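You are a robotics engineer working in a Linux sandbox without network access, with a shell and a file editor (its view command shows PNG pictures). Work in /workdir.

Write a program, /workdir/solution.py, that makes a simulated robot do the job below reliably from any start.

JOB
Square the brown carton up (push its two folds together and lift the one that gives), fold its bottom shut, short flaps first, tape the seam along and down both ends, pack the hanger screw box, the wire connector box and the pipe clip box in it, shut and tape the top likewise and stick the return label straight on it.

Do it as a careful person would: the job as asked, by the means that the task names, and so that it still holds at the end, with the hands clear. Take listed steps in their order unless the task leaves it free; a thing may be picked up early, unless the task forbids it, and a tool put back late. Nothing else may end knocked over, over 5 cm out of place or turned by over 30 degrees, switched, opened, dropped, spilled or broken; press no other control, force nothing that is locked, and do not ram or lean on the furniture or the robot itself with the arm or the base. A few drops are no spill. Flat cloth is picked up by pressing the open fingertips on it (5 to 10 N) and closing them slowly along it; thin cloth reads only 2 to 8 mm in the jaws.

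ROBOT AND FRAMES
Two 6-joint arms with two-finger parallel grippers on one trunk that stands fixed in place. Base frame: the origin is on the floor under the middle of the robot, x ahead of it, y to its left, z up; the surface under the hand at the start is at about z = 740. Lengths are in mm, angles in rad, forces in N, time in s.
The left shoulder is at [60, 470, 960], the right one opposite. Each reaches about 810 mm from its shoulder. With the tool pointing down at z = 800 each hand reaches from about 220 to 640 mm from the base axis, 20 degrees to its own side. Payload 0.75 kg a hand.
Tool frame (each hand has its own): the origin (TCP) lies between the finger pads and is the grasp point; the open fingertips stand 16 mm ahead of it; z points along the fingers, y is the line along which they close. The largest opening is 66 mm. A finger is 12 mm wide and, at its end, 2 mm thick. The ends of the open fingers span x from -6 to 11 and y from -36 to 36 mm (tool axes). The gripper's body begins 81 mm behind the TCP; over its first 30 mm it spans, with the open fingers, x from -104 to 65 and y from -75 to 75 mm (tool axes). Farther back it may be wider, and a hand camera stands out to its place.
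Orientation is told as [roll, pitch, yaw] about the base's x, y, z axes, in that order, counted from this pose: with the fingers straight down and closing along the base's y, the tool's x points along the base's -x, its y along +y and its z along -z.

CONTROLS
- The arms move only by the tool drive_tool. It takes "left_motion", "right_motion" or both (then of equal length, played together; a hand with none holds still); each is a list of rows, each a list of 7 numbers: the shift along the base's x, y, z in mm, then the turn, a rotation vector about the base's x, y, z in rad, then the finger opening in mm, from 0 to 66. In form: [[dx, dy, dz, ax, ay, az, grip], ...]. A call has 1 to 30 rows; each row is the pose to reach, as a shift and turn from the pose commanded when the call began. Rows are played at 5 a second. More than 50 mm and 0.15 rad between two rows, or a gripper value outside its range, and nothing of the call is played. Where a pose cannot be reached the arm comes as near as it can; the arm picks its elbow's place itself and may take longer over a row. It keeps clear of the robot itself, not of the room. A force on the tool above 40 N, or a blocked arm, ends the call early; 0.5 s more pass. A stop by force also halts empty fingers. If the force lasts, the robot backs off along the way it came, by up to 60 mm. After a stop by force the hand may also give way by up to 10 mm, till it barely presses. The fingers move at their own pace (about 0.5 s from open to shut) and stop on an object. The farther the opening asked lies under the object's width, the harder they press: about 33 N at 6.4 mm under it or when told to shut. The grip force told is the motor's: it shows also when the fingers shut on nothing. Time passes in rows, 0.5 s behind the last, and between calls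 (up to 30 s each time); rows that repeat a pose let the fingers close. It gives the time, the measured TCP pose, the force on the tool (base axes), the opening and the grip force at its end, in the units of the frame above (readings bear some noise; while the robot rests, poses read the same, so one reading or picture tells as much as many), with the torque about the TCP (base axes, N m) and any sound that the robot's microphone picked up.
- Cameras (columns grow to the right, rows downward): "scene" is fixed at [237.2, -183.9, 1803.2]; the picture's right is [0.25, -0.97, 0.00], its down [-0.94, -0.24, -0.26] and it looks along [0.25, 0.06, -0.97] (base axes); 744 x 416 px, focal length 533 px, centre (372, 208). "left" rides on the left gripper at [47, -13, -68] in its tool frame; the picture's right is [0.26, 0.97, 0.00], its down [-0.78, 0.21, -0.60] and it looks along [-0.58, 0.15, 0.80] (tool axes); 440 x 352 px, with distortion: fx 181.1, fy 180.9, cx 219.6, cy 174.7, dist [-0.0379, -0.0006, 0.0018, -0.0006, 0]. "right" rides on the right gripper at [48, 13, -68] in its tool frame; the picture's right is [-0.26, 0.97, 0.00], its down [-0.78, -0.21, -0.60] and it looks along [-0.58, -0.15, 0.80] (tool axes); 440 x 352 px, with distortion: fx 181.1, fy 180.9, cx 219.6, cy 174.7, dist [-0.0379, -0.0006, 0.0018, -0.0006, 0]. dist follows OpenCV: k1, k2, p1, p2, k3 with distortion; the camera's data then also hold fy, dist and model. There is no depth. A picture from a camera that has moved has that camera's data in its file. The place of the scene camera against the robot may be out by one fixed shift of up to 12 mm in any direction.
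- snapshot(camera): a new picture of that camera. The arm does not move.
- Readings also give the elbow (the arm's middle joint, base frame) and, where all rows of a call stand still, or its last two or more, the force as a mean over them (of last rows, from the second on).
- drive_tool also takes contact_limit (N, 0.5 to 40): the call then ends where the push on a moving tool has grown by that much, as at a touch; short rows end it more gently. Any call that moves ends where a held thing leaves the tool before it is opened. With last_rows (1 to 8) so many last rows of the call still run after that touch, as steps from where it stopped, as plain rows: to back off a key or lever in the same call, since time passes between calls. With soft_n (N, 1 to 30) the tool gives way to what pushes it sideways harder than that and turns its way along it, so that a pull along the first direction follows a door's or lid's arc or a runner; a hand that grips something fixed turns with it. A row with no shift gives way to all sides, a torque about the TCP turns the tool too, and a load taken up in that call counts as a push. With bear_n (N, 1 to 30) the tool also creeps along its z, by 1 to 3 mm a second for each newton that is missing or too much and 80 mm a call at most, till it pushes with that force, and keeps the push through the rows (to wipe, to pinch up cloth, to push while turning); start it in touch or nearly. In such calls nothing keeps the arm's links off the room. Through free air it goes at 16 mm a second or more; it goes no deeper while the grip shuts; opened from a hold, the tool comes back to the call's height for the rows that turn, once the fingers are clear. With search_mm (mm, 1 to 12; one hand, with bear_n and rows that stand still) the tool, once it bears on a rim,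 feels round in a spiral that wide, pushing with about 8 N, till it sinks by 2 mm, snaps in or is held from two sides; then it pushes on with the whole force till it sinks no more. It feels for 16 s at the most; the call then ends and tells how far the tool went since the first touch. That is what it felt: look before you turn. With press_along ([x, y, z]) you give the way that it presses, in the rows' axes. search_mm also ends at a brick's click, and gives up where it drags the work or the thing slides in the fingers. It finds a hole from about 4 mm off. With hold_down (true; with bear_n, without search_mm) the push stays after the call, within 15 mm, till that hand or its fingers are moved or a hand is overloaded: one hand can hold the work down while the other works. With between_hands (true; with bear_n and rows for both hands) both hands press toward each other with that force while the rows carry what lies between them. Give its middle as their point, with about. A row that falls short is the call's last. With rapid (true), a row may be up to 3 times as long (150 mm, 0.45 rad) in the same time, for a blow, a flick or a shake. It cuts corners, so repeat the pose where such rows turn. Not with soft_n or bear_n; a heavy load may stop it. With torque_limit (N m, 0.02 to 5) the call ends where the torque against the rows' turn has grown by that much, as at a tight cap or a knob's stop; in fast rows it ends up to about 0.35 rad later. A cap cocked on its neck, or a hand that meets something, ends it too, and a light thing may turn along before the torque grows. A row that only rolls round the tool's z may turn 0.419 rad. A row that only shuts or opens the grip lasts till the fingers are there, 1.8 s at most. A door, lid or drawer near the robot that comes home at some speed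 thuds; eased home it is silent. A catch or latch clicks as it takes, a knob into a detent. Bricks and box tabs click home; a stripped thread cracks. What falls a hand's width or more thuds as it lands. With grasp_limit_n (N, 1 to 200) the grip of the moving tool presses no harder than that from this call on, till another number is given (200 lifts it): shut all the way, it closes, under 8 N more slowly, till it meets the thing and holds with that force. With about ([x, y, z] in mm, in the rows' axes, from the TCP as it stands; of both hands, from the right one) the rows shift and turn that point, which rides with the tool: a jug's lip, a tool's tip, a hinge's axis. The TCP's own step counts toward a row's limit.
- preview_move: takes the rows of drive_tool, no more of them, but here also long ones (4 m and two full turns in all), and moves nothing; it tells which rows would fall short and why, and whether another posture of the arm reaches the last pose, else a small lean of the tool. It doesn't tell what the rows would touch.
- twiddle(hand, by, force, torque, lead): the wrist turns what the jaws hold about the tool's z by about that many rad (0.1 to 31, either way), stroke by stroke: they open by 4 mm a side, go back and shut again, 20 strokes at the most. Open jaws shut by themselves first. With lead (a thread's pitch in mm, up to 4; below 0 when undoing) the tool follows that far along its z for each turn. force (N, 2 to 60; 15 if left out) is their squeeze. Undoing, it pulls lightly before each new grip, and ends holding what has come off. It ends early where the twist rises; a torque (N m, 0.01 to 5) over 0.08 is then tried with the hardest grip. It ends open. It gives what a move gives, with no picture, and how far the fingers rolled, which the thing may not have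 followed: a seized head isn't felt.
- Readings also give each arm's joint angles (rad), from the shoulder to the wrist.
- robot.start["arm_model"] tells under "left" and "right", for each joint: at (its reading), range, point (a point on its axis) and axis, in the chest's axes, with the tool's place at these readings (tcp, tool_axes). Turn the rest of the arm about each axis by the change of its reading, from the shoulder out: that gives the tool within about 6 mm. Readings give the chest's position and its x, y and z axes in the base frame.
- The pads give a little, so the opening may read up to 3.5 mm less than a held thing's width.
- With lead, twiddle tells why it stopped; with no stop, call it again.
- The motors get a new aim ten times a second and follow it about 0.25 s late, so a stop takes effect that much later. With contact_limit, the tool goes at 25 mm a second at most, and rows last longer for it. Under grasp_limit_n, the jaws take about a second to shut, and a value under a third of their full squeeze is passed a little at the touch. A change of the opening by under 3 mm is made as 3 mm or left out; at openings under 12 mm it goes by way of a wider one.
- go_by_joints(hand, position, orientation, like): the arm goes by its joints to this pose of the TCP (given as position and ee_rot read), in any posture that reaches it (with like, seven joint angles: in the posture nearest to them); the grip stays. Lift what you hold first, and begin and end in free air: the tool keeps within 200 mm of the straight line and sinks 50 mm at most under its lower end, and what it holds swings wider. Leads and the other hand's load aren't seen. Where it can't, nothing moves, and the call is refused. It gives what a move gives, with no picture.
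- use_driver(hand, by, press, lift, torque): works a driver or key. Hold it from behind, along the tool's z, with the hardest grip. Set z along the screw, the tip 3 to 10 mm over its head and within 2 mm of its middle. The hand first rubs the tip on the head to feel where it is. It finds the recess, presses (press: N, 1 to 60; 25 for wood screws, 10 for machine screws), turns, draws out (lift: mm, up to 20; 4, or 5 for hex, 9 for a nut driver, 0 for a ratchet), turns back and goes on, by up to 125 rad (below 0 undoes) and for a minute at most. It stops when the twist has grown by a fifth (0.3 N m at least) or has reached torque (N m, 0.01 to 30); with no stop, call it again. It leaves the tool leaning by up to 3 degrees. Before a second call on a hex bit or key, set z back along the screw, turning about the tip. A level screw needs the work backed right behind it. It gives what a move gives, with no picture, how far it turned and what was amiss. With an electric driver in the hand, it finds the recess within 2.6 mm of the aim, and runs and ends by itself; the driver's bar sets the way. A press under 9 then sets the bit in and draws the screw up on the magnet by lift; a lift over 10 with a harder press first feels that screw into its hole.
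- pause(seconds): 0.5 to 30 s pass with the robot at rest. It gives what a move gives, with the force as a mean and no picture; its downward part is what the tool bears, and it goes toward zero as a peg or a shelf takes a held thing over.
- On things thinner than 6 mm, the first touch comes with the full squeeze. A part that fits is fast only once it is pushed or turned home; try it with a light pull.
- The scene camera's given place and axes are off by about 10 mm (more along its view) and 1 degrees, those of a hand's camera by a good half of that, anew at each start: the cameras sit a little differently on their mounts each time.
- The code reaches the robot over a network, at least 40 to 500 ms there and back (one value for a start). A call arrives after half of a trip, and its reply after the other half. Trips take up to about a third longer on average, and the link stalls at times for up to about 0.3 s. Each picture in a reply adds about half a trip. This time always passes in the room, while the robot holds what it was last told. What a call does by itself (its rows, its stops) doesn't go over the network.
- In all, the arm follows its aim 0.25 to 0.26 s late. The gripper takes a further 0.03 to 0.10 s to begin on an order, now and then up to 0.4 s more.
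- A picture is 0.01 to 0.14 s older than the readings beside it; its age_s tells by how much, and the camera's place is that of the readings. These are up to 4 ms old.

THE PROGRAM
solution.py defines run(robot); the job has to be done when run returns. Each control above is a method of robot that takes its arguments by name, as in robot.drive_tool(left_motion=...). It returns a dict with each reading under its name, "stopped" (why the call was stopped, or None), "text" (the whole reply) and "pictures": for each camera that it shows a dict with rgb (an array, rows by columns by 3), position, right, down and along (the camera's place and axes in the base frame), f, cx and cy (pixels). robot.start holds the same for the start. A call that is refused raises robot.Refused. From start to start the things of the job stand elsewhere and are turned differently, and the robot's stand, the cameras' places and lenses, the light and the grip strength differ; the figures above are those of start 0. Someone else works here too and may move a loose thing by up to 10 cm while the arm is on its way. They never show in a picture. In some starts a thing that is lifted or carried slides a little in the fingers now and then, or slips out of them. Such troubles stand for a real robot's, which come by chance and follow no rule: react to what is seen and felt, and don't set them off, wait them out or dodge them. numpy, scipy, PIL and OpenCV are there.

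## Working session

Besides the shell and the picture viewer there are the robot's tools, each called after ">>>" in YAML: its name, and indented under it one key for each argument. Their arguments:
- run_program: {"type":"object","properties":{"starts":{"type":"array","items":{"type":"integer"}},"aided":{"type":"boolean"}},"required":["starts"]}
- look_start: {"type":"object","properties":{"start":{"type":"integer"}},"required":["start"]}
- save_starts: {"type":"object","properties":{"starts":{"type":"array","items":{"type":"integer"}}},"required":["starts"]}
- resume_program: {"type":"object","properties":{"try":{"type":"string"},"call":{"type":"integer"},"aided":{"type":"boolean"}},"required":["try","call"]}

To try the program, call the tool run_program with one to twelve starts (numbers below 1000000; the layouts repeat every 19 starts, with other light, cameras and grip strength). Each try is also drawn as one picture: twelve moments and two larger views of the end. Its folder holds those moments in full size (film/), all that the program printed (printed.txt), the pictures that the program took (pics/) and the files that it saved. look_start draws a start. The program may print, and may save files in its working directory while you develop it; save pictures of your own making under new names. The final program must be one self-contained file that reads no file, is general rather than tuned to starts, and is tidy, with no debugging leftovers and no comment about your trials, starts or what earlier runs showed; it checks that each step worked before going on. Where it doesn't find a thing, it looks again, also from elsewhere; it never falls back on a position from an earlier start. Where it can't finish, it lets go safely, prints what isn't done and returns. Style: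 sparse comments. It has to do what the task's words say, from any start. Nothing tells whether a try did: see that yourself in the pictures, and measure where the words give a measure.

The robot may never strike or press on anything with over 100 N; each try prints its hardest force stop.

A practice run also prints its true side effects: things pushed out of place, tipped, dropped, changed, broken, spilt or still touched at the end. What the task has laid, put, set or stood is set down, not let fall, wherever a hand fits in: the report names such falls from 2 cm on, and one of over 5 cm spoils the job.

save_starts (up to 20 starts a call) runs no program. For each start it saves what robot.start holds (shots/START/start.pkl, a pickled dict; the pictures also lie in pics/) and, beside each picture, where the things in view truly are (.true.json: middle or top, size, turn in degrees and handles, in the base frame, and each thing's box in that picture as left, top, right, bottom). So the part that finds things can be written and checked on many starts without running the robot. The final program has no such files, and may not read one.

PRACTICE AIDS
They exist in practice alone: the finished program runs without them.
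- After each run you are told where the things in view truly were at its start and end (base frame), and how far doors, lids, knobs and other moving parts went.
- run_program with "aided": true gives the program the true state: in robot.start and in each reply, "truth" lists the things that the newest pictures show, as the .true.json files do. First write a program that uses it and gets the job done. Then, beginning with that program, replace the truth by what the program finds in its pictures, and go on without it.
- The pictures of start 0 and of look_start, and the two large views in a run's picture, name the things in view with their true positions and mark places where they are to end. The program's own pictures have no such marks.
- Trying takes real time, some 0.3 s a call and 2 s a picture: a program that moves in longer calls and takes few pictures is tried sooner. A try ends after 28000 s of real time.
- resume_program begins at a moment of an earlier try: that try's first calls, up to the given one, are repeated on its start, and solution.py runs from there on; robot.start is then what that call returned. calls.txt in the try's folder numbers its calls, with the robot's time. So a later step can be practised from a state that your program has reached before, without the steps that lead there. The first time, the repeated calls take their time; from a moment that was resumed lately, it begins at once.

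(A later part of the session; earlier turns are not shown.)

View /workdir/v/a.png

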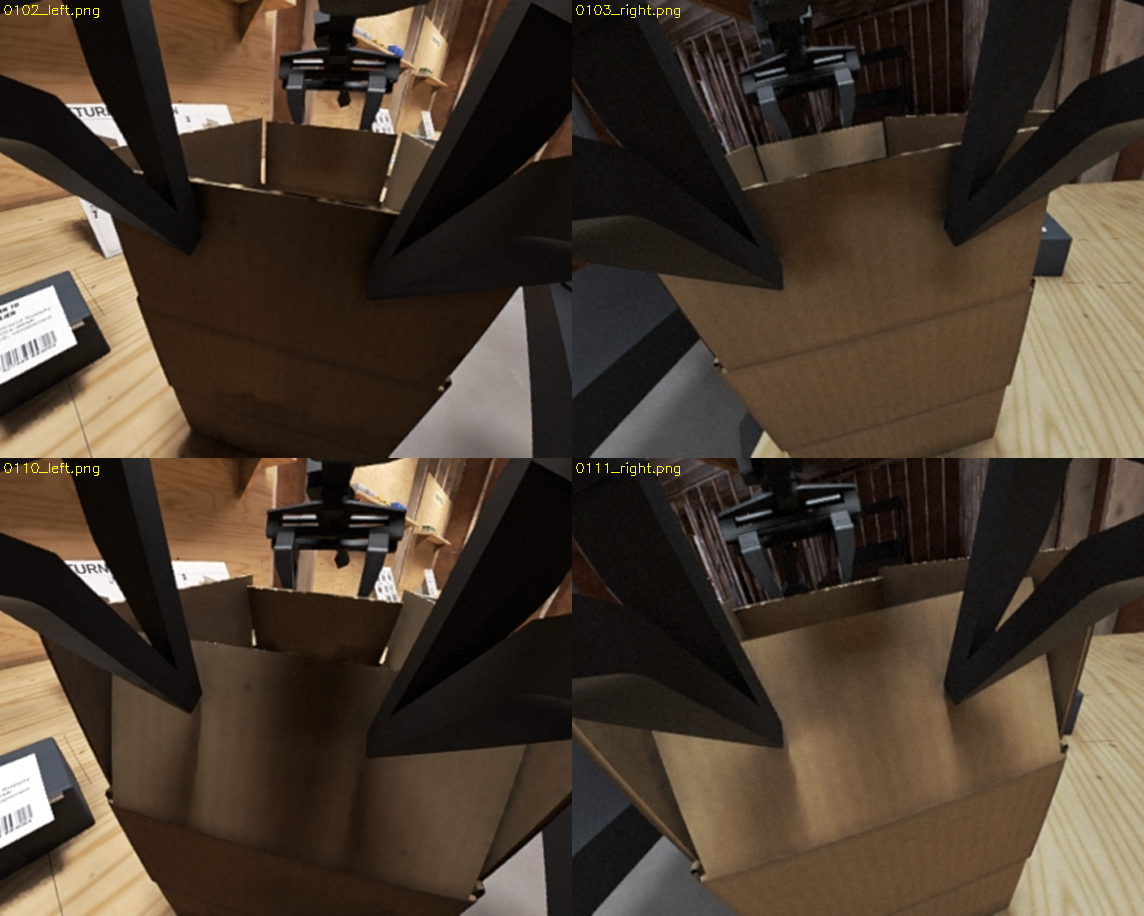

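```bash
cd /workdir && cat src/a_base.py
```

```text
"""Erect, tape, pack, shut and label a carton with two arms (mm, degrees, N)."""
import itertools

import cv2
import numpy as np

X, Y, Z = np.eye(3)
HANDS = ('left', 'right')
SIDE = {'left': 1, 'right': -1}
DOWN = np.diag([-1., 1, -1])
TABLE = 740.
TIP, WRIST = 16., 199.7
UPPER, FORE, CRANK = np.hypot(300, 60), 300., np.arctan2(60, 300)
RANGE = np.array([[-3.05, 3.05], [-1.81, 1.22], [.04, 3.1], [-3.05, 3.05], [.1, 2.19], [-3.05, 3.05]])
SHOULDER = {h: np.array([60., 470 * SIDE[h], 960]) for h in HANDS}


class Failed(Exception):
    """A step that did not work out."""


# ---------------------------------------------------------------- geometry

def vec(*a):
    return np.array(a, float)


def norm(v):
    return float(np.linalg.norm(v))


def unit(v):
    return v / np.linalg.norm(v)


def sin(a):
    return np.sin(np.radians(a))


def cos(a):
    return np.cos(np.radians(a))


def wrap(a, period=360):
    return (a + period / 2) % period - period / 2


def heading(a):
    return vec(cos(a), sin(a), 0)


def azimuth(v):
    return np.degrees(np.arctan2(v[1], v[0]))


def level(p, z):
    return vec(p[0], p[1], z)


def rotation(v):
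    return cv2.Rodrigues(np.array(v, float))[0]


def turn(axis, a):
    return rotation(axis * np.radians(a))


def rotvec(R):
    v = vec(R[2, 1] - R[1, 2], R[0, 2] - R[2, 0], R[1, 0] - R[0, 1]) / 2
    s, c = norm(v), (np.trace(R) - 1) / 2
    return v * np.arctan2(s, c) / s if s > 1e-9 else cv2.Rodrigues(R)[0].ravel()


def aim(az, tilt, roll=0):
    """Tool that points down, swung up by tilt toward az; at roll 0 its camera is underneath."""
    return turn(Z, az) @ turn(-Y, tilt) @ DOWN @ turn(Z, roll)


def tip_at(p, R):
    return p - TIP * R[:, 2], R


def joints(hand, p, R):
    """Joint angles for a tool pose; a pose too far away gets the stretched arm."""
    w = p - WRIST * R[:, 2] - SHOULDER[hand]
    d = np.clip(norm(w), 30, UPPER + FORE - .01)
    waist, rise = np.arctan2(w[1], w[0]), np.arctan2(norm(w[:2]), w[2])
    upper = rise - np.arccos((d * d + UPPER ** 2 - FORE ** 2) / (2 * d * UPPER)) - CRANK
    fore = rise + np.arccos((d * d + FORE ** 2 - UPPER ** 2) / (2 * d * FORE))
    M = (rotation(Z * waist) @ rotation(Y * fore)).T @ R
    return vec(waist, upper, fore - upper, np.arctan2(M[1, 2], M[0, 2]),
               np.arccos(np.clip(M[2, 2], -1, 1)), np.arctan2(M[2, 1], -M[2, 0]))


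def tool_pose(hand, q):
    p, R = SHOULDER[hand], np.eye(3)
    links = (0 * Z, vec(60, 0, 300), FORE * Z, 0 * Z, 0 * Z, WRIST * Z)
    for axis, link, a in zip((Z, Y, Y, Z, Y, Z), links, q):
        R = R @ rotation(axis * a)
        p = p + R @ link
    return p, R


def stretch(hand, p, R):
    return norm(p - WRIST * R[:, 2] - SHOULDER[hand])


def reaches(hand, p, R, limit=592):
    q = joints(hand, p, R)
    return stretch(hand, p, R) < limit and np.all(q > RANGE[:, 0] + .06) and np.all(q < RANGE[:, 1] - .06)


def within_reach(hand, p, R, limit=596):
    """The pose, drawn level toward the shoulder as far as the arm needs."""
    w = p - WRIST * R[:, 2] - SHOULDER[hand]
    over = norm(w[:2]) - np.sqrt(max(limit ** 2 - w[2] ** 2, 0))
    return p - max(over, 0) * unit(level(w, 0)), R


def blend(a, b, t):
    return a[0] + t * (b[0] - a[0]), rotation(t * rotvec(b[1] @ a[1].T)) @ a[1]


def row_count(a, b, step, swing):
    return max(1, int(np.ceil(max(norm(b[0] - a[0]) / step, norm(rotvec(b[1] @ a[1].T)) / swing))))


# ---------------------------------------------------------------- moving

HOME = {h: (vec(290, 470 * SIDE[h], 1090), DOWN) for h in HANDS}


class Arms:
    """Keeps track of the commanded poses and turns poses into rows."""

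    def __init__(self, robot):
        self.robot, self.read = robot, robot.start
        self.cmd = {h: self.pose(h) for h in HANDS}
        self.jaws = {h: 66. for h in HANDS}
        self.sounds = []

    def call(self, control, **args):
        reply = getattr(self.robot, control)(**args)
        if 'left_position' in reply:
            self.read = reply
        if reply.get('heard'):
            self.sounds.append(str(reply['heard']))
        return reply

    def snap(self, camera):
        return self.call('snapshot', camera=camera)['pictures'][camera]

    def wait(self, seconds):
        self.call('pause', seconds=seconds)

    def pose(self, hand):
        r, p, y = self.read[hand + '_ee_rot']
        return vec(*self.read[hand + '_position']), rotation(Z * y) @ rotation(Y * p) @ rotation(X * r) @ DOWN

    def tip(self, hand):
        p, R = self.pose(hand)
        return p + TIP * R[:, 2]

    def opening(self, hand):
        return self.read[hand + '_opening']

    def force(self, hand):
        return vec(*self.read[hand + '_ft_force'])

    def sync(self, *hands):
        for h in hands:
            self.cmd[h] = self.pose(h)

    def play(self, paths, **options):
        """Drive through lists of poses, one a row; False if the robot stopped short."""
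        n = max(len(path) for path in paths.values())
        paths = {h: path + path[-1:] * (n - len(path)) for h, path in paths.items()}
        for i in range(0, n, 30):
            part = {h: path[i:i + 30] for h, path in paths.items()}
            rows = {h + '_motion': [[*map(float, p - self.cmd[h][0]), *map(float, rotvec(R @ self.cmd[h][1].T)),
                                     float(self.jaws[h])] for p, R in part[h]] for h in part}
            reply = self.call('drive_tool', **rows, **options)
            if reply['stopped'] or any('out of reach' in key for key in reply):
                self.sync(*part)
                return False
            for h in part:
                p, R = part[h][-1]
                if 'bear_n' in options and 'between_hands' not in options:
                    d = unit(vec(*options.get('press_along', R[:, 2])))
                    p = p + d * ((self.pose(h)[0] - p) @ d)
                self.cmd[h] = p, R
        return True

    def go(self, ways, step=35, swing=.12, rest=0, **options):
        """Straight lines through the given poses of each hand, in step with each other."""
        ways = {h: [self.cmd[h]] + (way if isinstance(way, list) else [way]) for h, way in ways.items()}
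        paths = {h: [] for h in ways}
        for k in range(1, max(len(way) for way in ways.values())):
            legs = {h: (way[min(k - 1, len(way) - 1)], way[min(k, len(way) - 1)]) for h, way in ways.items()}
            n = max(row_count(*leg, step, swing) for leg in legs.values())
            for h, leg in legs.items():
                paths[h] += [blend(*leg, j / n) for j in range(1, n + 1)]
        return self.play({h: path + path[-1:] * rest for h, path in paths.items()}, **options)

    def shift(self, hand, by, **options):
        p, R = self.cmd[hand]
        return self.go({hand: within_reach(hand, p + by, R)}, **options)

    def travel(self, ways):
        """Through free air, evenly in the joints, so that no joint runs into its stop."""
        paths = {}
        for h, way in ways.items():
            path = [self.cmd[h]]
            for goal in way if isinstance(way, list) else [way]:
                a, b = joints(h, *path[-1]), joints(h, *within_reach(h, *goal))
                fine = [tool_pose(h, a + t * (b - a)) for t in np.linspace(0, 1, 13)]
                n = max(row_count(u, v, 45 / 12, .135 / 12) for u, v in zip(fine, fine[1:]))
                path += [tool_pose(h, a + j / n * (b - a)) for j in range(1, n + 1)]
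            paths[h] = path[1:]
        if not self.go(paths, step=49, swing=.148):
            raise Failed('an arm was stopped on its way')

    def home(self, *hands):
        self.travel({h: HOME[h] for h in hands or HANDS})

    def settle(self, goals, tolerance=2.5, tries=2):
        """Take out the lag of the soft joints."""
        for _ in range(tries):
            off = {h: goal[0] - self.pose(h)[0] for h, goal in goals.items()}
            if max(map(norm, off.values())) < tolerance:
                break
            self.go({h: within_reach(h, self.cmd[h][0] + off[h] * min(1, 30 / (norm(off[h]) + .1)),
                                     goals[h][1] @ self.pose(h)[1].T @ self.cmd[h][1], 603) for h in goals})

    def grip(self, hand, width, force=200, rows=3):
        self.jaws[hand] = width
        self.go({hand: self.cmd[hand]}, rest=rows, grasp_limit_n=force)

    def press(self, hand, force, along=-Z, tries=5, **options):
        """Creep until the tool bears on something with that force."""
        for _ in range(tries):
            before = self.pose(hand)[0]
            self.go({hand: self.cmd[hand]}, rest=9, bear_n=force, press_along=list(map(float, along)), **options)
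            if (self.pose(hand)[0] - before) @ along < 2:
                return True
        return False

    def track(self, ways, lead=None, most=.18, **options):
        """Follow poses one call each, leading with the waist by as much as it lags."""
        lead = lead or dict.fromkeys(ways, 0.)
        for poses in zip(*ways.values()):
            goals = dict(zip(ways, poses))
            swung = {h: within_reach(h, SHOULDER[h] + rotation(Z * lead[h]) @ (p - SHOULDER[h]),
                                     rotation(Z * lead[h]) @ R, 602) for h, (p, R) in goals.items()}
            if not self.go(swung, **options):
                break
            for h, (p, R) in goals.items():
                arm = level(p - SHOULDER[h], 0)
                lead[h] = np.clip(lead[h] + .9 * (p - self.pose(h)[0]) @ np.cross(Z, arm) / (arm @ arm), -most, most)
        return lead
```

```bash
cd /workdir && cat src/b_world.py src/c_eyes.py src/d_steps.py
```

```text
# ---------------------------------------------------------------- the things

LENGTH, WIDTH, WALL, FLAP, CARD = 240., 170., 94., 85., 4.
ON_FLAPS, ON_BOTTOM = TABLE + 135, TABLE + 55
BOXES = {'hanger screw box': (105, 55, 40), 'wire connector box': (85, 52, 40), 'pipe clip box': (80, 50, 36)}
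FEEDER, LABEL, GUN = (120, 118, 75), (114, 76), (330, 125, 65)
FAR_LIMIT, ROBOT_FRONT = 690., 200.
# Balls (x, y, z, radius) that wrap the open hand, in its tool frame.
HAND_BALLS = np.array([(0, s * y, z, r) for s in (1, -1) for y, z, r in ((36, 12, 5), (42, -12, 12), (48, -50, 22), (55, -97, 22))]
                      + [(45, 0, -85, 22), (-80, 0, -102, 26), (0, 0, -140, 35), (0, 0, -200, 40)], float)


class Thing:
    """Something on the table: e points along it, f across it."""

    def __init__(self, c, az, size=None):
        self.c, self.az, self.size = vec(*c), az, size
        self.e, self.f = heading(az), heading(az - 90)

    def at(self, e=0., f=0., z=0.):
        return self.c + e * self.e + f * self.f + z * Z

    def local(self, p):
        return (p - self.c) @ np.stack([self.e, self.f, Z], 1)

    def outline(self):
        return np.array([self.at(i * self.size[0] / 2, j * self.size[1] / 2) for i in np.linspace(-1, 1, 9)
                         for j in np.linspace(-1, 1, 5)])

    def distance(self, p):
        d = self.local(p)
        over = np.stack([abs(d[..., 0]) - self.size[0] / 2, abs(d[..., 1]) - self.size[1] / 2,
                         p[..., 2] - TABLE - self.size[2]], -1)
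        return np.linalg.norm(np.maximum(over, 0), axis=-1)


def hand_gap(p, R, things):
    balls = p + HAND_BALLS[:, :3] @ R.T
    return min([(t.distance(balls) - HAND_BALLS[:, 3]).min() for t in things], default=99)


def flap_point(k, flap, radius, angle, along=0., off=5.):
    """On the outer face of an upper flap of the standing carton; angle 90 is shut."""
    out, half, hinge, side = {'left': (k.e, LENGTH / 2 + 1, 47, k.f), 'right': (-k.e, LENGTH / 2 + 1, 47, k.f),
                              'front': (-k.f, WIDTH / 2 + 1, 51.5, k.e), 'back': (k.f, WIDTH / 2 + 1, 51.5, k.e)}[flap]
    return (k.c + half * out + hinge * Z + along * side + radius * (cos(angle) * Z - sin(angle) * out)
            + off * (cos(angle) * out + sin(angle) * Z))


# What each stage needs round the carton: rectangles (e0, e1, f0, f1) that must be free above a height,
# places (e, f, z) that each wrist must reach, and the least distance of its middle from the table's edge.
STAGES = {
    'square': dict(free=[(-290, 160, -138, 138, 0), (0, 195, -138, 138, 50), (0, 290, -35, 35, 0),
                         (170, 260, -110, 110, 50), (-430, 0, -60, 60, 0)],
                   left=[(295, 0, 895), (370, 0, 830)], right=[(-70, 0, 1060), (-190, 0, 1110), (-450, 0, 900)],
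                   margin=62, wish=None),
    'bottom': dict(free=[(-135, 135, -105, 105, 0), (-290, 290, -30, 30, 0)],
                   left=[(135, -15, 1085), (190, -160, 1170), (170, 0, 1120)],
                   right=[(135, -141, 1350), (-215, 60, 1145), (-370, 0, 880)],
                   margin=108, wish=(385, -125, 110)),
    'top': dict(free=[(-135, 135, -100, 100, 0), (-290, 290, -30, 30, 0)],
                left=[(135, -15, 1005), (45, 0, 975), (90, 0, 1160)],
                right=[(135, -141, 1270), (-215, 110, 1060), (-370, 0, 860)],
                margin=85, wish=(385, -50, 105)),
}


def zone_gaps(centres, az, zones, points):
    """Least distance of points (x, y, top) from the zones, for each carton place."""
    d = points[None, :, :2] - centres[:, None, :2]
    e, f = d @ heading(az)[:2], d @ heading(az - 90)[:2]
    gaps = [np.where(points[:, 2] > TABLE + z, np.maximum(np.maximum(e0 - e, e - e1), np.maximum(f0 - f, f - f1)), 99).min(1)
            for e0, e1, f0, f1, z in zones]
    return np.min(gaps, 0)


def outlines(things):
    return np.array([level(p, TABLE + t.size[2]) for t in things for p in t.outline()])


def plan_place(stage, things, edge, now):
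    """The carton's best place for a stage of the job."""
    need = STAGES[stage]
    wish = need['wish'] or (*now.c[:2], now.az)
    centres = np.array([(x, y, 0.) for x in np.arange(330, 560, 10) for y in np.arange(-380, 120, 10)])
    best = None
    for az in range(85, 121, 5) if need['wish'] else [now.az]:
        cost = .004 * np.sum((centres[:, :2] - wish[:2]) ** 2, 1) + .3 * (az - wish[2]) ** 2
        cost += 3 * np.maximum(0, 25 - zone_gaps(centres, az, need['free'], outlines(things))) ** 2
        for h in HANDS:
            for e, f, z in need[h]:
                wrist = centres + e * heading(az) + f * heading(az - 90) + z * Z
                cost += np.maximum(0, np.linalg.norm(wrist - SHOULDER[h], axis=1) - 565) ** 2
        skew = 120 * abs(cos(az))
        cost += .6 * np.maximum(0, edge + need['margin'] + skew - centres[:, 0]) ** 2
        cost += np.maximum(0, ROBOT_FRONT + 150 + skew / 2 - centres[:, 0]) ** 2
        cost += np.maximum(0, centres[:, 0] + 150 + skew - FAR_LIMIT) ** 2
        i = cost.argmin()
        if best is None or cost[i] < best[0]:
            best = cost[i], Thing(centres[i], az)
    return best[1]
class Eyes(Arms):
    pass
# ---------------------------------------------------------------- the job

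class Job(Eyes):
    def obstacles(self, *but):
        return [self.feeder, self.gun] + [box for name, box in self.boxes.items() if name not in but]

    # ---- boxes

    def box_grasp(self, hand, box, others, tilts=(0, 10, -10, 20, -20, 30, -30, 38, -38), leans=(0, 6, -6, 12, -12)):
        """The most upright reachable grasp across a box that keeps clear of the other things."""
        p = level(box.c, TABLE + box.size[2] - 6)
        best = None
        for half, tilt, lean in itertools.product((0, 180), tilts, leans):
            R = aim(box.az + half, tilt) @ turn(X, lean)
            if reaches(hand, p, R) and reaches(hand, p + 70 * Z, R):
                cost = abs(tilt) + 3 * abs(lean) + 4 * abs(joints(hand, p, R)[5]) + 8 * max(0, 4 - hand_gap(p, R, others))
                if best is None or cost < best[0]:
                    best = cost, (p, R)

    def pick_box(self, hand, name, **limits):
        """Lift a box; gives its pose in the tool's frame."""
        self.jaws[hand] = 66
        for _ in range(4):
            grasp = self.box_grasp(hand, self.boxes[name], self.obstacles(name), **limits)
            if grasp is None:
                return None
            p, R = grasp
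            self.travel({hand: [within_reach(hand, p + 150 * Z, R), (p + 55 * Z, R)]})
            self.settle({hand: (p + 55 * Z, R)}, tries=1)
            box = self.boxes[name] = self.see_box(hand, name)
            grasp = self.box_grasp(hand, box, self.obstacles(name), **limits)
            if grasp is None or norm(grasp[0] - p) > 25 or norm(rotvec(grasp[1] @ R.T)) > .5:
                continue
            p, R = grasp
            self.go({hand: (p + 28 * Z + self.cmd[hand][0] - self.pose(hand)[0], R)}, step=20)
            self.settle({hand: (p + 28 * Z, R)}, 1.5)
            self.shift(hand, -28 * Z, step=10)
            self.settle({hand: (p, R)}, 4, 1)
            self.grip(hand, 0, 15, 5)
            q, Q = self.pose(hand)
            self.shift(hand, 70 * Z, step=20)
            if self.opening(hand) > box.size[1] - 9:
                return Q.T @ (level(q, TABLE) - q), Q.T @ box.e
            self.grip(hand, 66)
        raise Failed(f'the {name} could not be picked up')

    def put_box(self, hand, name, place):
        size = BOXES[name]
        R = self.cmd[hand][1]
        turns = [turn(Z, wrap(place.az - self.boxes[name].az + half)) @ R for half in (0, 180)]
        p = level(place.c, TABLE + size[2] - 6)
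        R = min(turns, key=lambda R: 9 * (not reaches(hand, p + 70 * Z, R)) + abs(joints(hand, p, R)[5]))
        self.travel({hand: [within_reach(hand, level(self.cmd[hand][0], TABLE + 170), self.cmd[hand][1]), (p + 135 * Z, R)]})
        self.go({hand: (p + 20 * Z, R)}, step=25)
        self.settle({hand: (p + 14 * Z, R)}, 4, 1)
        self.shift(hand, (p[2] - 2 - self.pose(hand)[0][2]) * Z, step=7)
        self.grip(hand, 66)
        self.shift(hand, 110 * Z)
        self.boxes[name] = Thing(level(place.c, TABLE), place.az, size)

    def free_spot(self, name, cost):
        """The cheapest place for a box with room for the fingers round it."""
        best = None
        for x, y, az in itertools.product(np.arange(max(self.edge, 230) + 50, 640, 15),
                                          np.arange(-150, self.left_edge - 45, 15), (0, 90)):
            box = Thing((x, y, TABLE), az, BOXES[name])
            rim = box.outline()
            if rim[:, 0].min() < self.edge + 15 or rim[:, 1].max() > self.left_edge - 15:
                continue
            score = cost(box)
            if best is None or score < best[0]:
                score += 4 * max(0, 38 - min(t.distance(rim).min() for t in self.obstacles(name))) ** 2
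                if best is None or score < best[0]:
                    best = score, box
        return best[1]

    def work_gap(self, box):
        points = outlines([box])
        return min(zone_gaps(k.c[None], k.az, STAGES[stage]['free'], points)[0] for stage, k in self.places.items())

    def clear_table(self):
        """Stand the boxes to the left of where the carton will be worked on."""
        self.places = {stage: plan_place(stage, [self.feeder, self.gun], self.edge, self.carton) for stage in STAGES}

        def parking(box):
            return max(0, 40 - self.work_gap(box)) ** 2 + .3 * norm(box.c[:2] - (420, 330)) + .3 * box.az

        def handover(box):
            return max(norm(box.c[:2] - SHOULDER[h][:2]) for h in HANDS) + .2 * (90 - box.az)

        for name in sorted(BOXES, key=lambda name: -self.boxes[name].c[1]):
            box = self.boxes[name]
            if self.work_gap(box) > 30 and self.box_grasp('left', box, self.obstacles(name), **PACKING_GRASP):
                continue
            if not self.pick_box('left', name):
                self.home('left')
                if not self.pick_box('right', name):
                    raise Failed(f'the {name} is out of reach')
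                self.put_box('right', name, self.free_spot(name, handover))
                self.home('right')
                if not self.pick_box('left', name):
                    raise Failed(f'the {name} is out of reach')
            self.put_box('left', name, self.free_spot(name, parking))
        self.home('left')

    # ---- squaring

    def drag_flat(self):
        """Slide the flat carton to where both hands reach its folds."""
        for _ in range(4):
            k, _ = self.see_lying()
            goal = plan_place('square', self.obstacles(), self.edge, k)
            way = level(goal.c - k.c, 0)
            if norm(way) < 22:
                return
            self.jaws['right'] = 66
            spot = level(k.at(-85, -20), TABLE + 12)
            R = aim(azimuth(spot + way / 2 - SHOULDER['right']), 15)
            self.travel({'right': [tip_at(spot + 130 * Z, R), tip_at(spot + 15 * Z, R)]})
            self.press('right', 5)
            p = self.pose('right')[0]
            bend = X * way[0] if way[0] < 0 else Y * way[1]
            self.go({'right': [(p + bend, R), (p + way, R)]}, step=20, bear_n=7, press_along=[0, 0, -1])
            self.shift('right', level(p + way - self.pose('right')[0], 0), step=15, bear_n=5, press_along=[0, 0, -1])
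            self.shift('right', 120 * Z)
            self.sync('right')
            self.home('right')

    def square(self):
        """Push the folds together and lift the right one."""
        k = self.carton
        self.jaws.update(left=0, right=66)
        stop = tip_at(level(k.at(LENGTH / 2 + 22), TABLE), aim(k.az + 180, 45, -90))
        fold = tip_at(level(k.at(-LENGTH / 2 - WIDTH - 22), TABLE), aim(k.az, 42))
        goals = {'left': stop, 'right': fold}
        self.travel({h: [(p + 150 * Z, R), (p + 30 * Z, R)] for h, (p, R) in goals.items()})
        self.settle({h: (p + 15 * Z, R) for h, (p, R) in goals.items()}, 4)
        self.press('left', 6)
        self.press('right', 3)
        self.shift('right', 60 * k.e + 5 * Z, step=6, bear_n=1, press_along=[0, 0, -1])
        self.press('right', 10, k.e, tries=7)
        for _ in range(3):
            self.shift('right', 20 * Z, step=10, bear_n=10, press_along=list(k.e))
        tip = self.tip('right')
        start = np.degrees(np.arcsin(np.clip((tip[2] - TABLE - 4) / (WIDTH + 6), 0, 1)))
        self.hinge = level(tip + (WIDTH + 6) * cos(start) * k.e, TABLE + 4)
        self.swing_wall([(a, 7) for a in np.linspace(start, 92, 6)[1:]])
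        self.go({'left': (self.cmd['left'][0] + 90 * k.e + 120 * Z, self.cmd['left'][1])})
        self.sync('left')
        self.swing_wall([(93, 13), (106, 13), (117, 11), (127, 9), (134, 8)])
        self.wait(4)
        self.swing_wall([(118, 7), (102, 6), (87, 3)])
        self.shift('right', 90 * Z, step=12)
        self.sync('right')
        self.home()

    def swing_wall(self, stations):
        k = self.carton
        for a, force in stations:
            spoke = -cos(a) * k.e + sin(a) * Z
            radius = (self.tip('right') - self.hinge)
            radius = norm(vec(radius @ k.e, radius[2]))
            R = aim(k.az, np.interp(a, (20, 90), (42, 20)))
            self.go({'right': tip_at(self.hinge + np.clip(radius, 155, 180) * spoke, R)}, step=12, bear_n=force,
                    press_along=list(-spoke))

    # ---- carrying

    def carry(self, hold, goal, roll, tilts=(0, 0), rolls=(0, 180)):
        """Take the carton by its end walls at hold and set that point down at goal, rolled about its length."""
        top = max(hold.c[2], goal.c[2]) + (15 if not roll else 110 if abs(roll) < 100 else 140)
        middle = (hold.c + goal.c) / 2 - 15 * X
        stations = [(hold.c, hold.az, 0), (level(hold.c, top), hold.az, 0)]
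        stations += [(level(middle, top), (hold.az + goal.az) / 2, t) for t in np.linspace(0, 1, 2 + int(abs(roll) // 15))]
        stations += [(level(goal.c, top), goal.az, 1), (goal.c + 12 * Z, goal.az, 1)]

        def grasp(h, base, c, az, t, gap=0):
            R = turn(heading(az), roll * t) @ aim(az + 90 + 90 * SIDE[h], 90, base)
            tilt = np.interp(t, (0, .3, .7, 1), (tilts[0], 0, 0, tilts[1]))
            R = turn(R[:, 1], tilt * np.sign(-np.cross(R[:, 1], R[:, 2])[2])) @ R
            return tip_at(c + SIDE[h] * (LENGTH / 2 + CARD + gap) * heading(az), R)

        def strain(h, base):
            q = np.array([joints(h, *grasp(h, base, *s)) for s in stations])
            return abs(q[:, [3, 5]]).max() + abs(np.diff(q, axis=0)).max()

        base = {h: min(rolls, key=lambda b: strain(h, b)) for h in HANDS}
        self.jaws.update(left=66, right=66)
        first = {h: grasp(h, base[h], *stations[0], 22) for h in HANDS}
        self.travel({h: [grasp(h, base[h], hold.c + 150 * Z, hold.az, 0, 60), grasp(h, base[h], hold.c + 25 * Z, hold.az, 0, 35)]
                     for h in HANDS})
        self.go(first, step=15)
        self.settle(first, 4)
        self.go({h: grasp(h, base[h], *stations[0], 4) for h in HANDS}, step=6)
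        for _ in range(4):
            before = (self.tip('left') - self.tip('right')) @ hold.e
            self.go({h: self.cmd[h] for h in HANDS}, rest=7, bear_n=7, between_hands=True)
            if before - (self.tip('left') - self.tip('right')) @ hold.e < 2:
                break
        span = (self.tip('left') - self.tip('right')) @ hold.e
        log('span', span)
        for h in HANDS:
            self.cmd[h] = grasp(h, base[h], *stations[0])[0], self.cmd[h][1]
        self.go({h: [grasp(h, base[h], *s) for s in stations[1:]] for h in HANDS}, step=18, swing=.09, bear_n=7, between_hands=True)
        drop = np.mean([self.tip(h)[2] for h in HANDS]) - goal.c[2] + 4
        self.go({h: (self.cmd[h][0] - drop * Z, self.cmd[h][1]) for h in HANDS}, step=5, rest=2, bear_n=5, between_hands=True)
        for h in HANDS[::-1]:
            self.shift(h, SIDE[h] * 60 * goal.e, step=10)
            self.sync(h)
        self.go({h: (self.cmd[h][0] + SIDE[h] * 20 * goal.e + 160 * Z, self.cmd[h][1]) for h in HANDS})
        self.home()

    def stand_up(self):
        k, angle = self.see_lying()
        hold = Thing(k.at(-WIDTH / 2 * cos(angle), 0, WIDTH / 2), k.az)
        goal = plan_place('bottom', self.obstacles(), self.edge, k)
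        self.carry(hold, Thing(level(goal.c, ON_FLAPS), goal.az), 90, rolls=(90, -90))

    def turn_over(self):
        k, _ = self.see_standing(ON_FLAPS)
        goal = plan_place('top', self.obstacles(), self.edge, k)
        self.carry(Thing(k.at(z=-20), k.az), Thing(level(goal.c, ON_BOTTOM + 20), goal.az), -180, (15, 15))

    # ---- flaps

    def fold_short(self, height, right_end):
        """Fold both short flaps in against each other and hold them until the creases take."""
        k, angles = self.see_standing(height)
        self.jaws.update(left=66, right=66)

        def at(h, a):
            R = aim(k.az + 90 + 90 * SIDE[h], np.interp(a, (95, 135), (30, 21)))
            return tip_at(flap_point(k, h, np.interp(a, (60, 135), (55, 42)), a, off=4), R)

        first = {h: at(h, angles[h] - 25) for h in HANDS}
        self.travel({h: (p + SIDE[h] * 45 * k.e + 30 * Z, R) for h, (p, R) in first.items()})
        self.go(first)
        self.settle(first, 4)
        arc = (10, 28, 46, 64, 82, 100, 120, 138, 140)
        self.track({'left': [at('left', a) for a in arc], 'right': [at('right', min(a, right_end)) for a in arc]}, step=8)
        self.report('deep')
        self.wait(9)
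        self.go({h: [at(h, 95), at(h, 70), (at(h, 70)[0] + 70 * Z + SIDE[h] * 50 * k.e, at(h, 70)[1])] for h in HANDS}, step=14)
        self.sync(*HANDS)
        self.home()

    def hold_right_flap(self, height):
        k, angles = self.see_standing(height)
        self.jaws['right'] = 0
        p, R = tip_at(flap_point(k, 'right', 45, 92, 30), aim(k.az, 58))
        self.travel({'right': (p + 60 * Z - 45 * k.e, R)})
        self.go({'right': (p + 38 * Z, R)})
        self.settle({'right': (p + 30 * Z, R)}, 4)
        self.shift('right', -30 * Z, step=8)
        self.press('right', 9, hold_down=True)

    def fold_long(self, hand, flap, start):
        k = self.carton
        R, along = (aim(k.az + 195, 35), 70) if hand == 'left' else (aim(k.az - 22, 42), -75)
        self.jaws[hand] = 0

        def at(a, off=5):
            return tip_at(flap_point(k, flap, 64, a, along, off), R)

        p = at(start, 32)[0]
        self.travel({hand: (p + SIDE[hand] * 110 * k.e + 20 * Z, R)})
        self.go({hand: (p, R)})
        self.settle({hand: (p, R)}, 4, 1)
        self.track({hand: [at(a) for a in np.linspace(start + 5, 88, 7)]}, step=8)
        self.press(hand, 9, hold_down=True)

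    def shut(self, height):
        self.fold_short(height, 140 if height == ON_FLAPS else 98)
        self.mark('long')
        self.shut_long(height)

    def shut_long(self, height):
        self.hold_right_flap(height)
        self.report('held')
        self.fold_long('left', 'front', 0)
        self.report('front')
        k = self.carton
        self.shift('right', 50 * Z - 40 * k.e, step=15)
        self.sync('right')
        self.fold_long('right', 'back', 0)
        self.report('back')
        self.jaws['left'] = 66
        p, R = tip_at(k.at(62, 0, 62), aim(k.az + 180, 30))
        self.shift('left', 12 * Z, step=6)
        self.track({'left': [(p, R)] * 3}, step=8)
        self.press('left', 10, hold_down=True)
        self.shift('right', 100 * Z - 60 * k.e, step=15)
        self.sync('right')
        self.home('right')
        self.report('straddled')


PACKING_GRASP = dict(tilts=(12,), leans=(0,))
```

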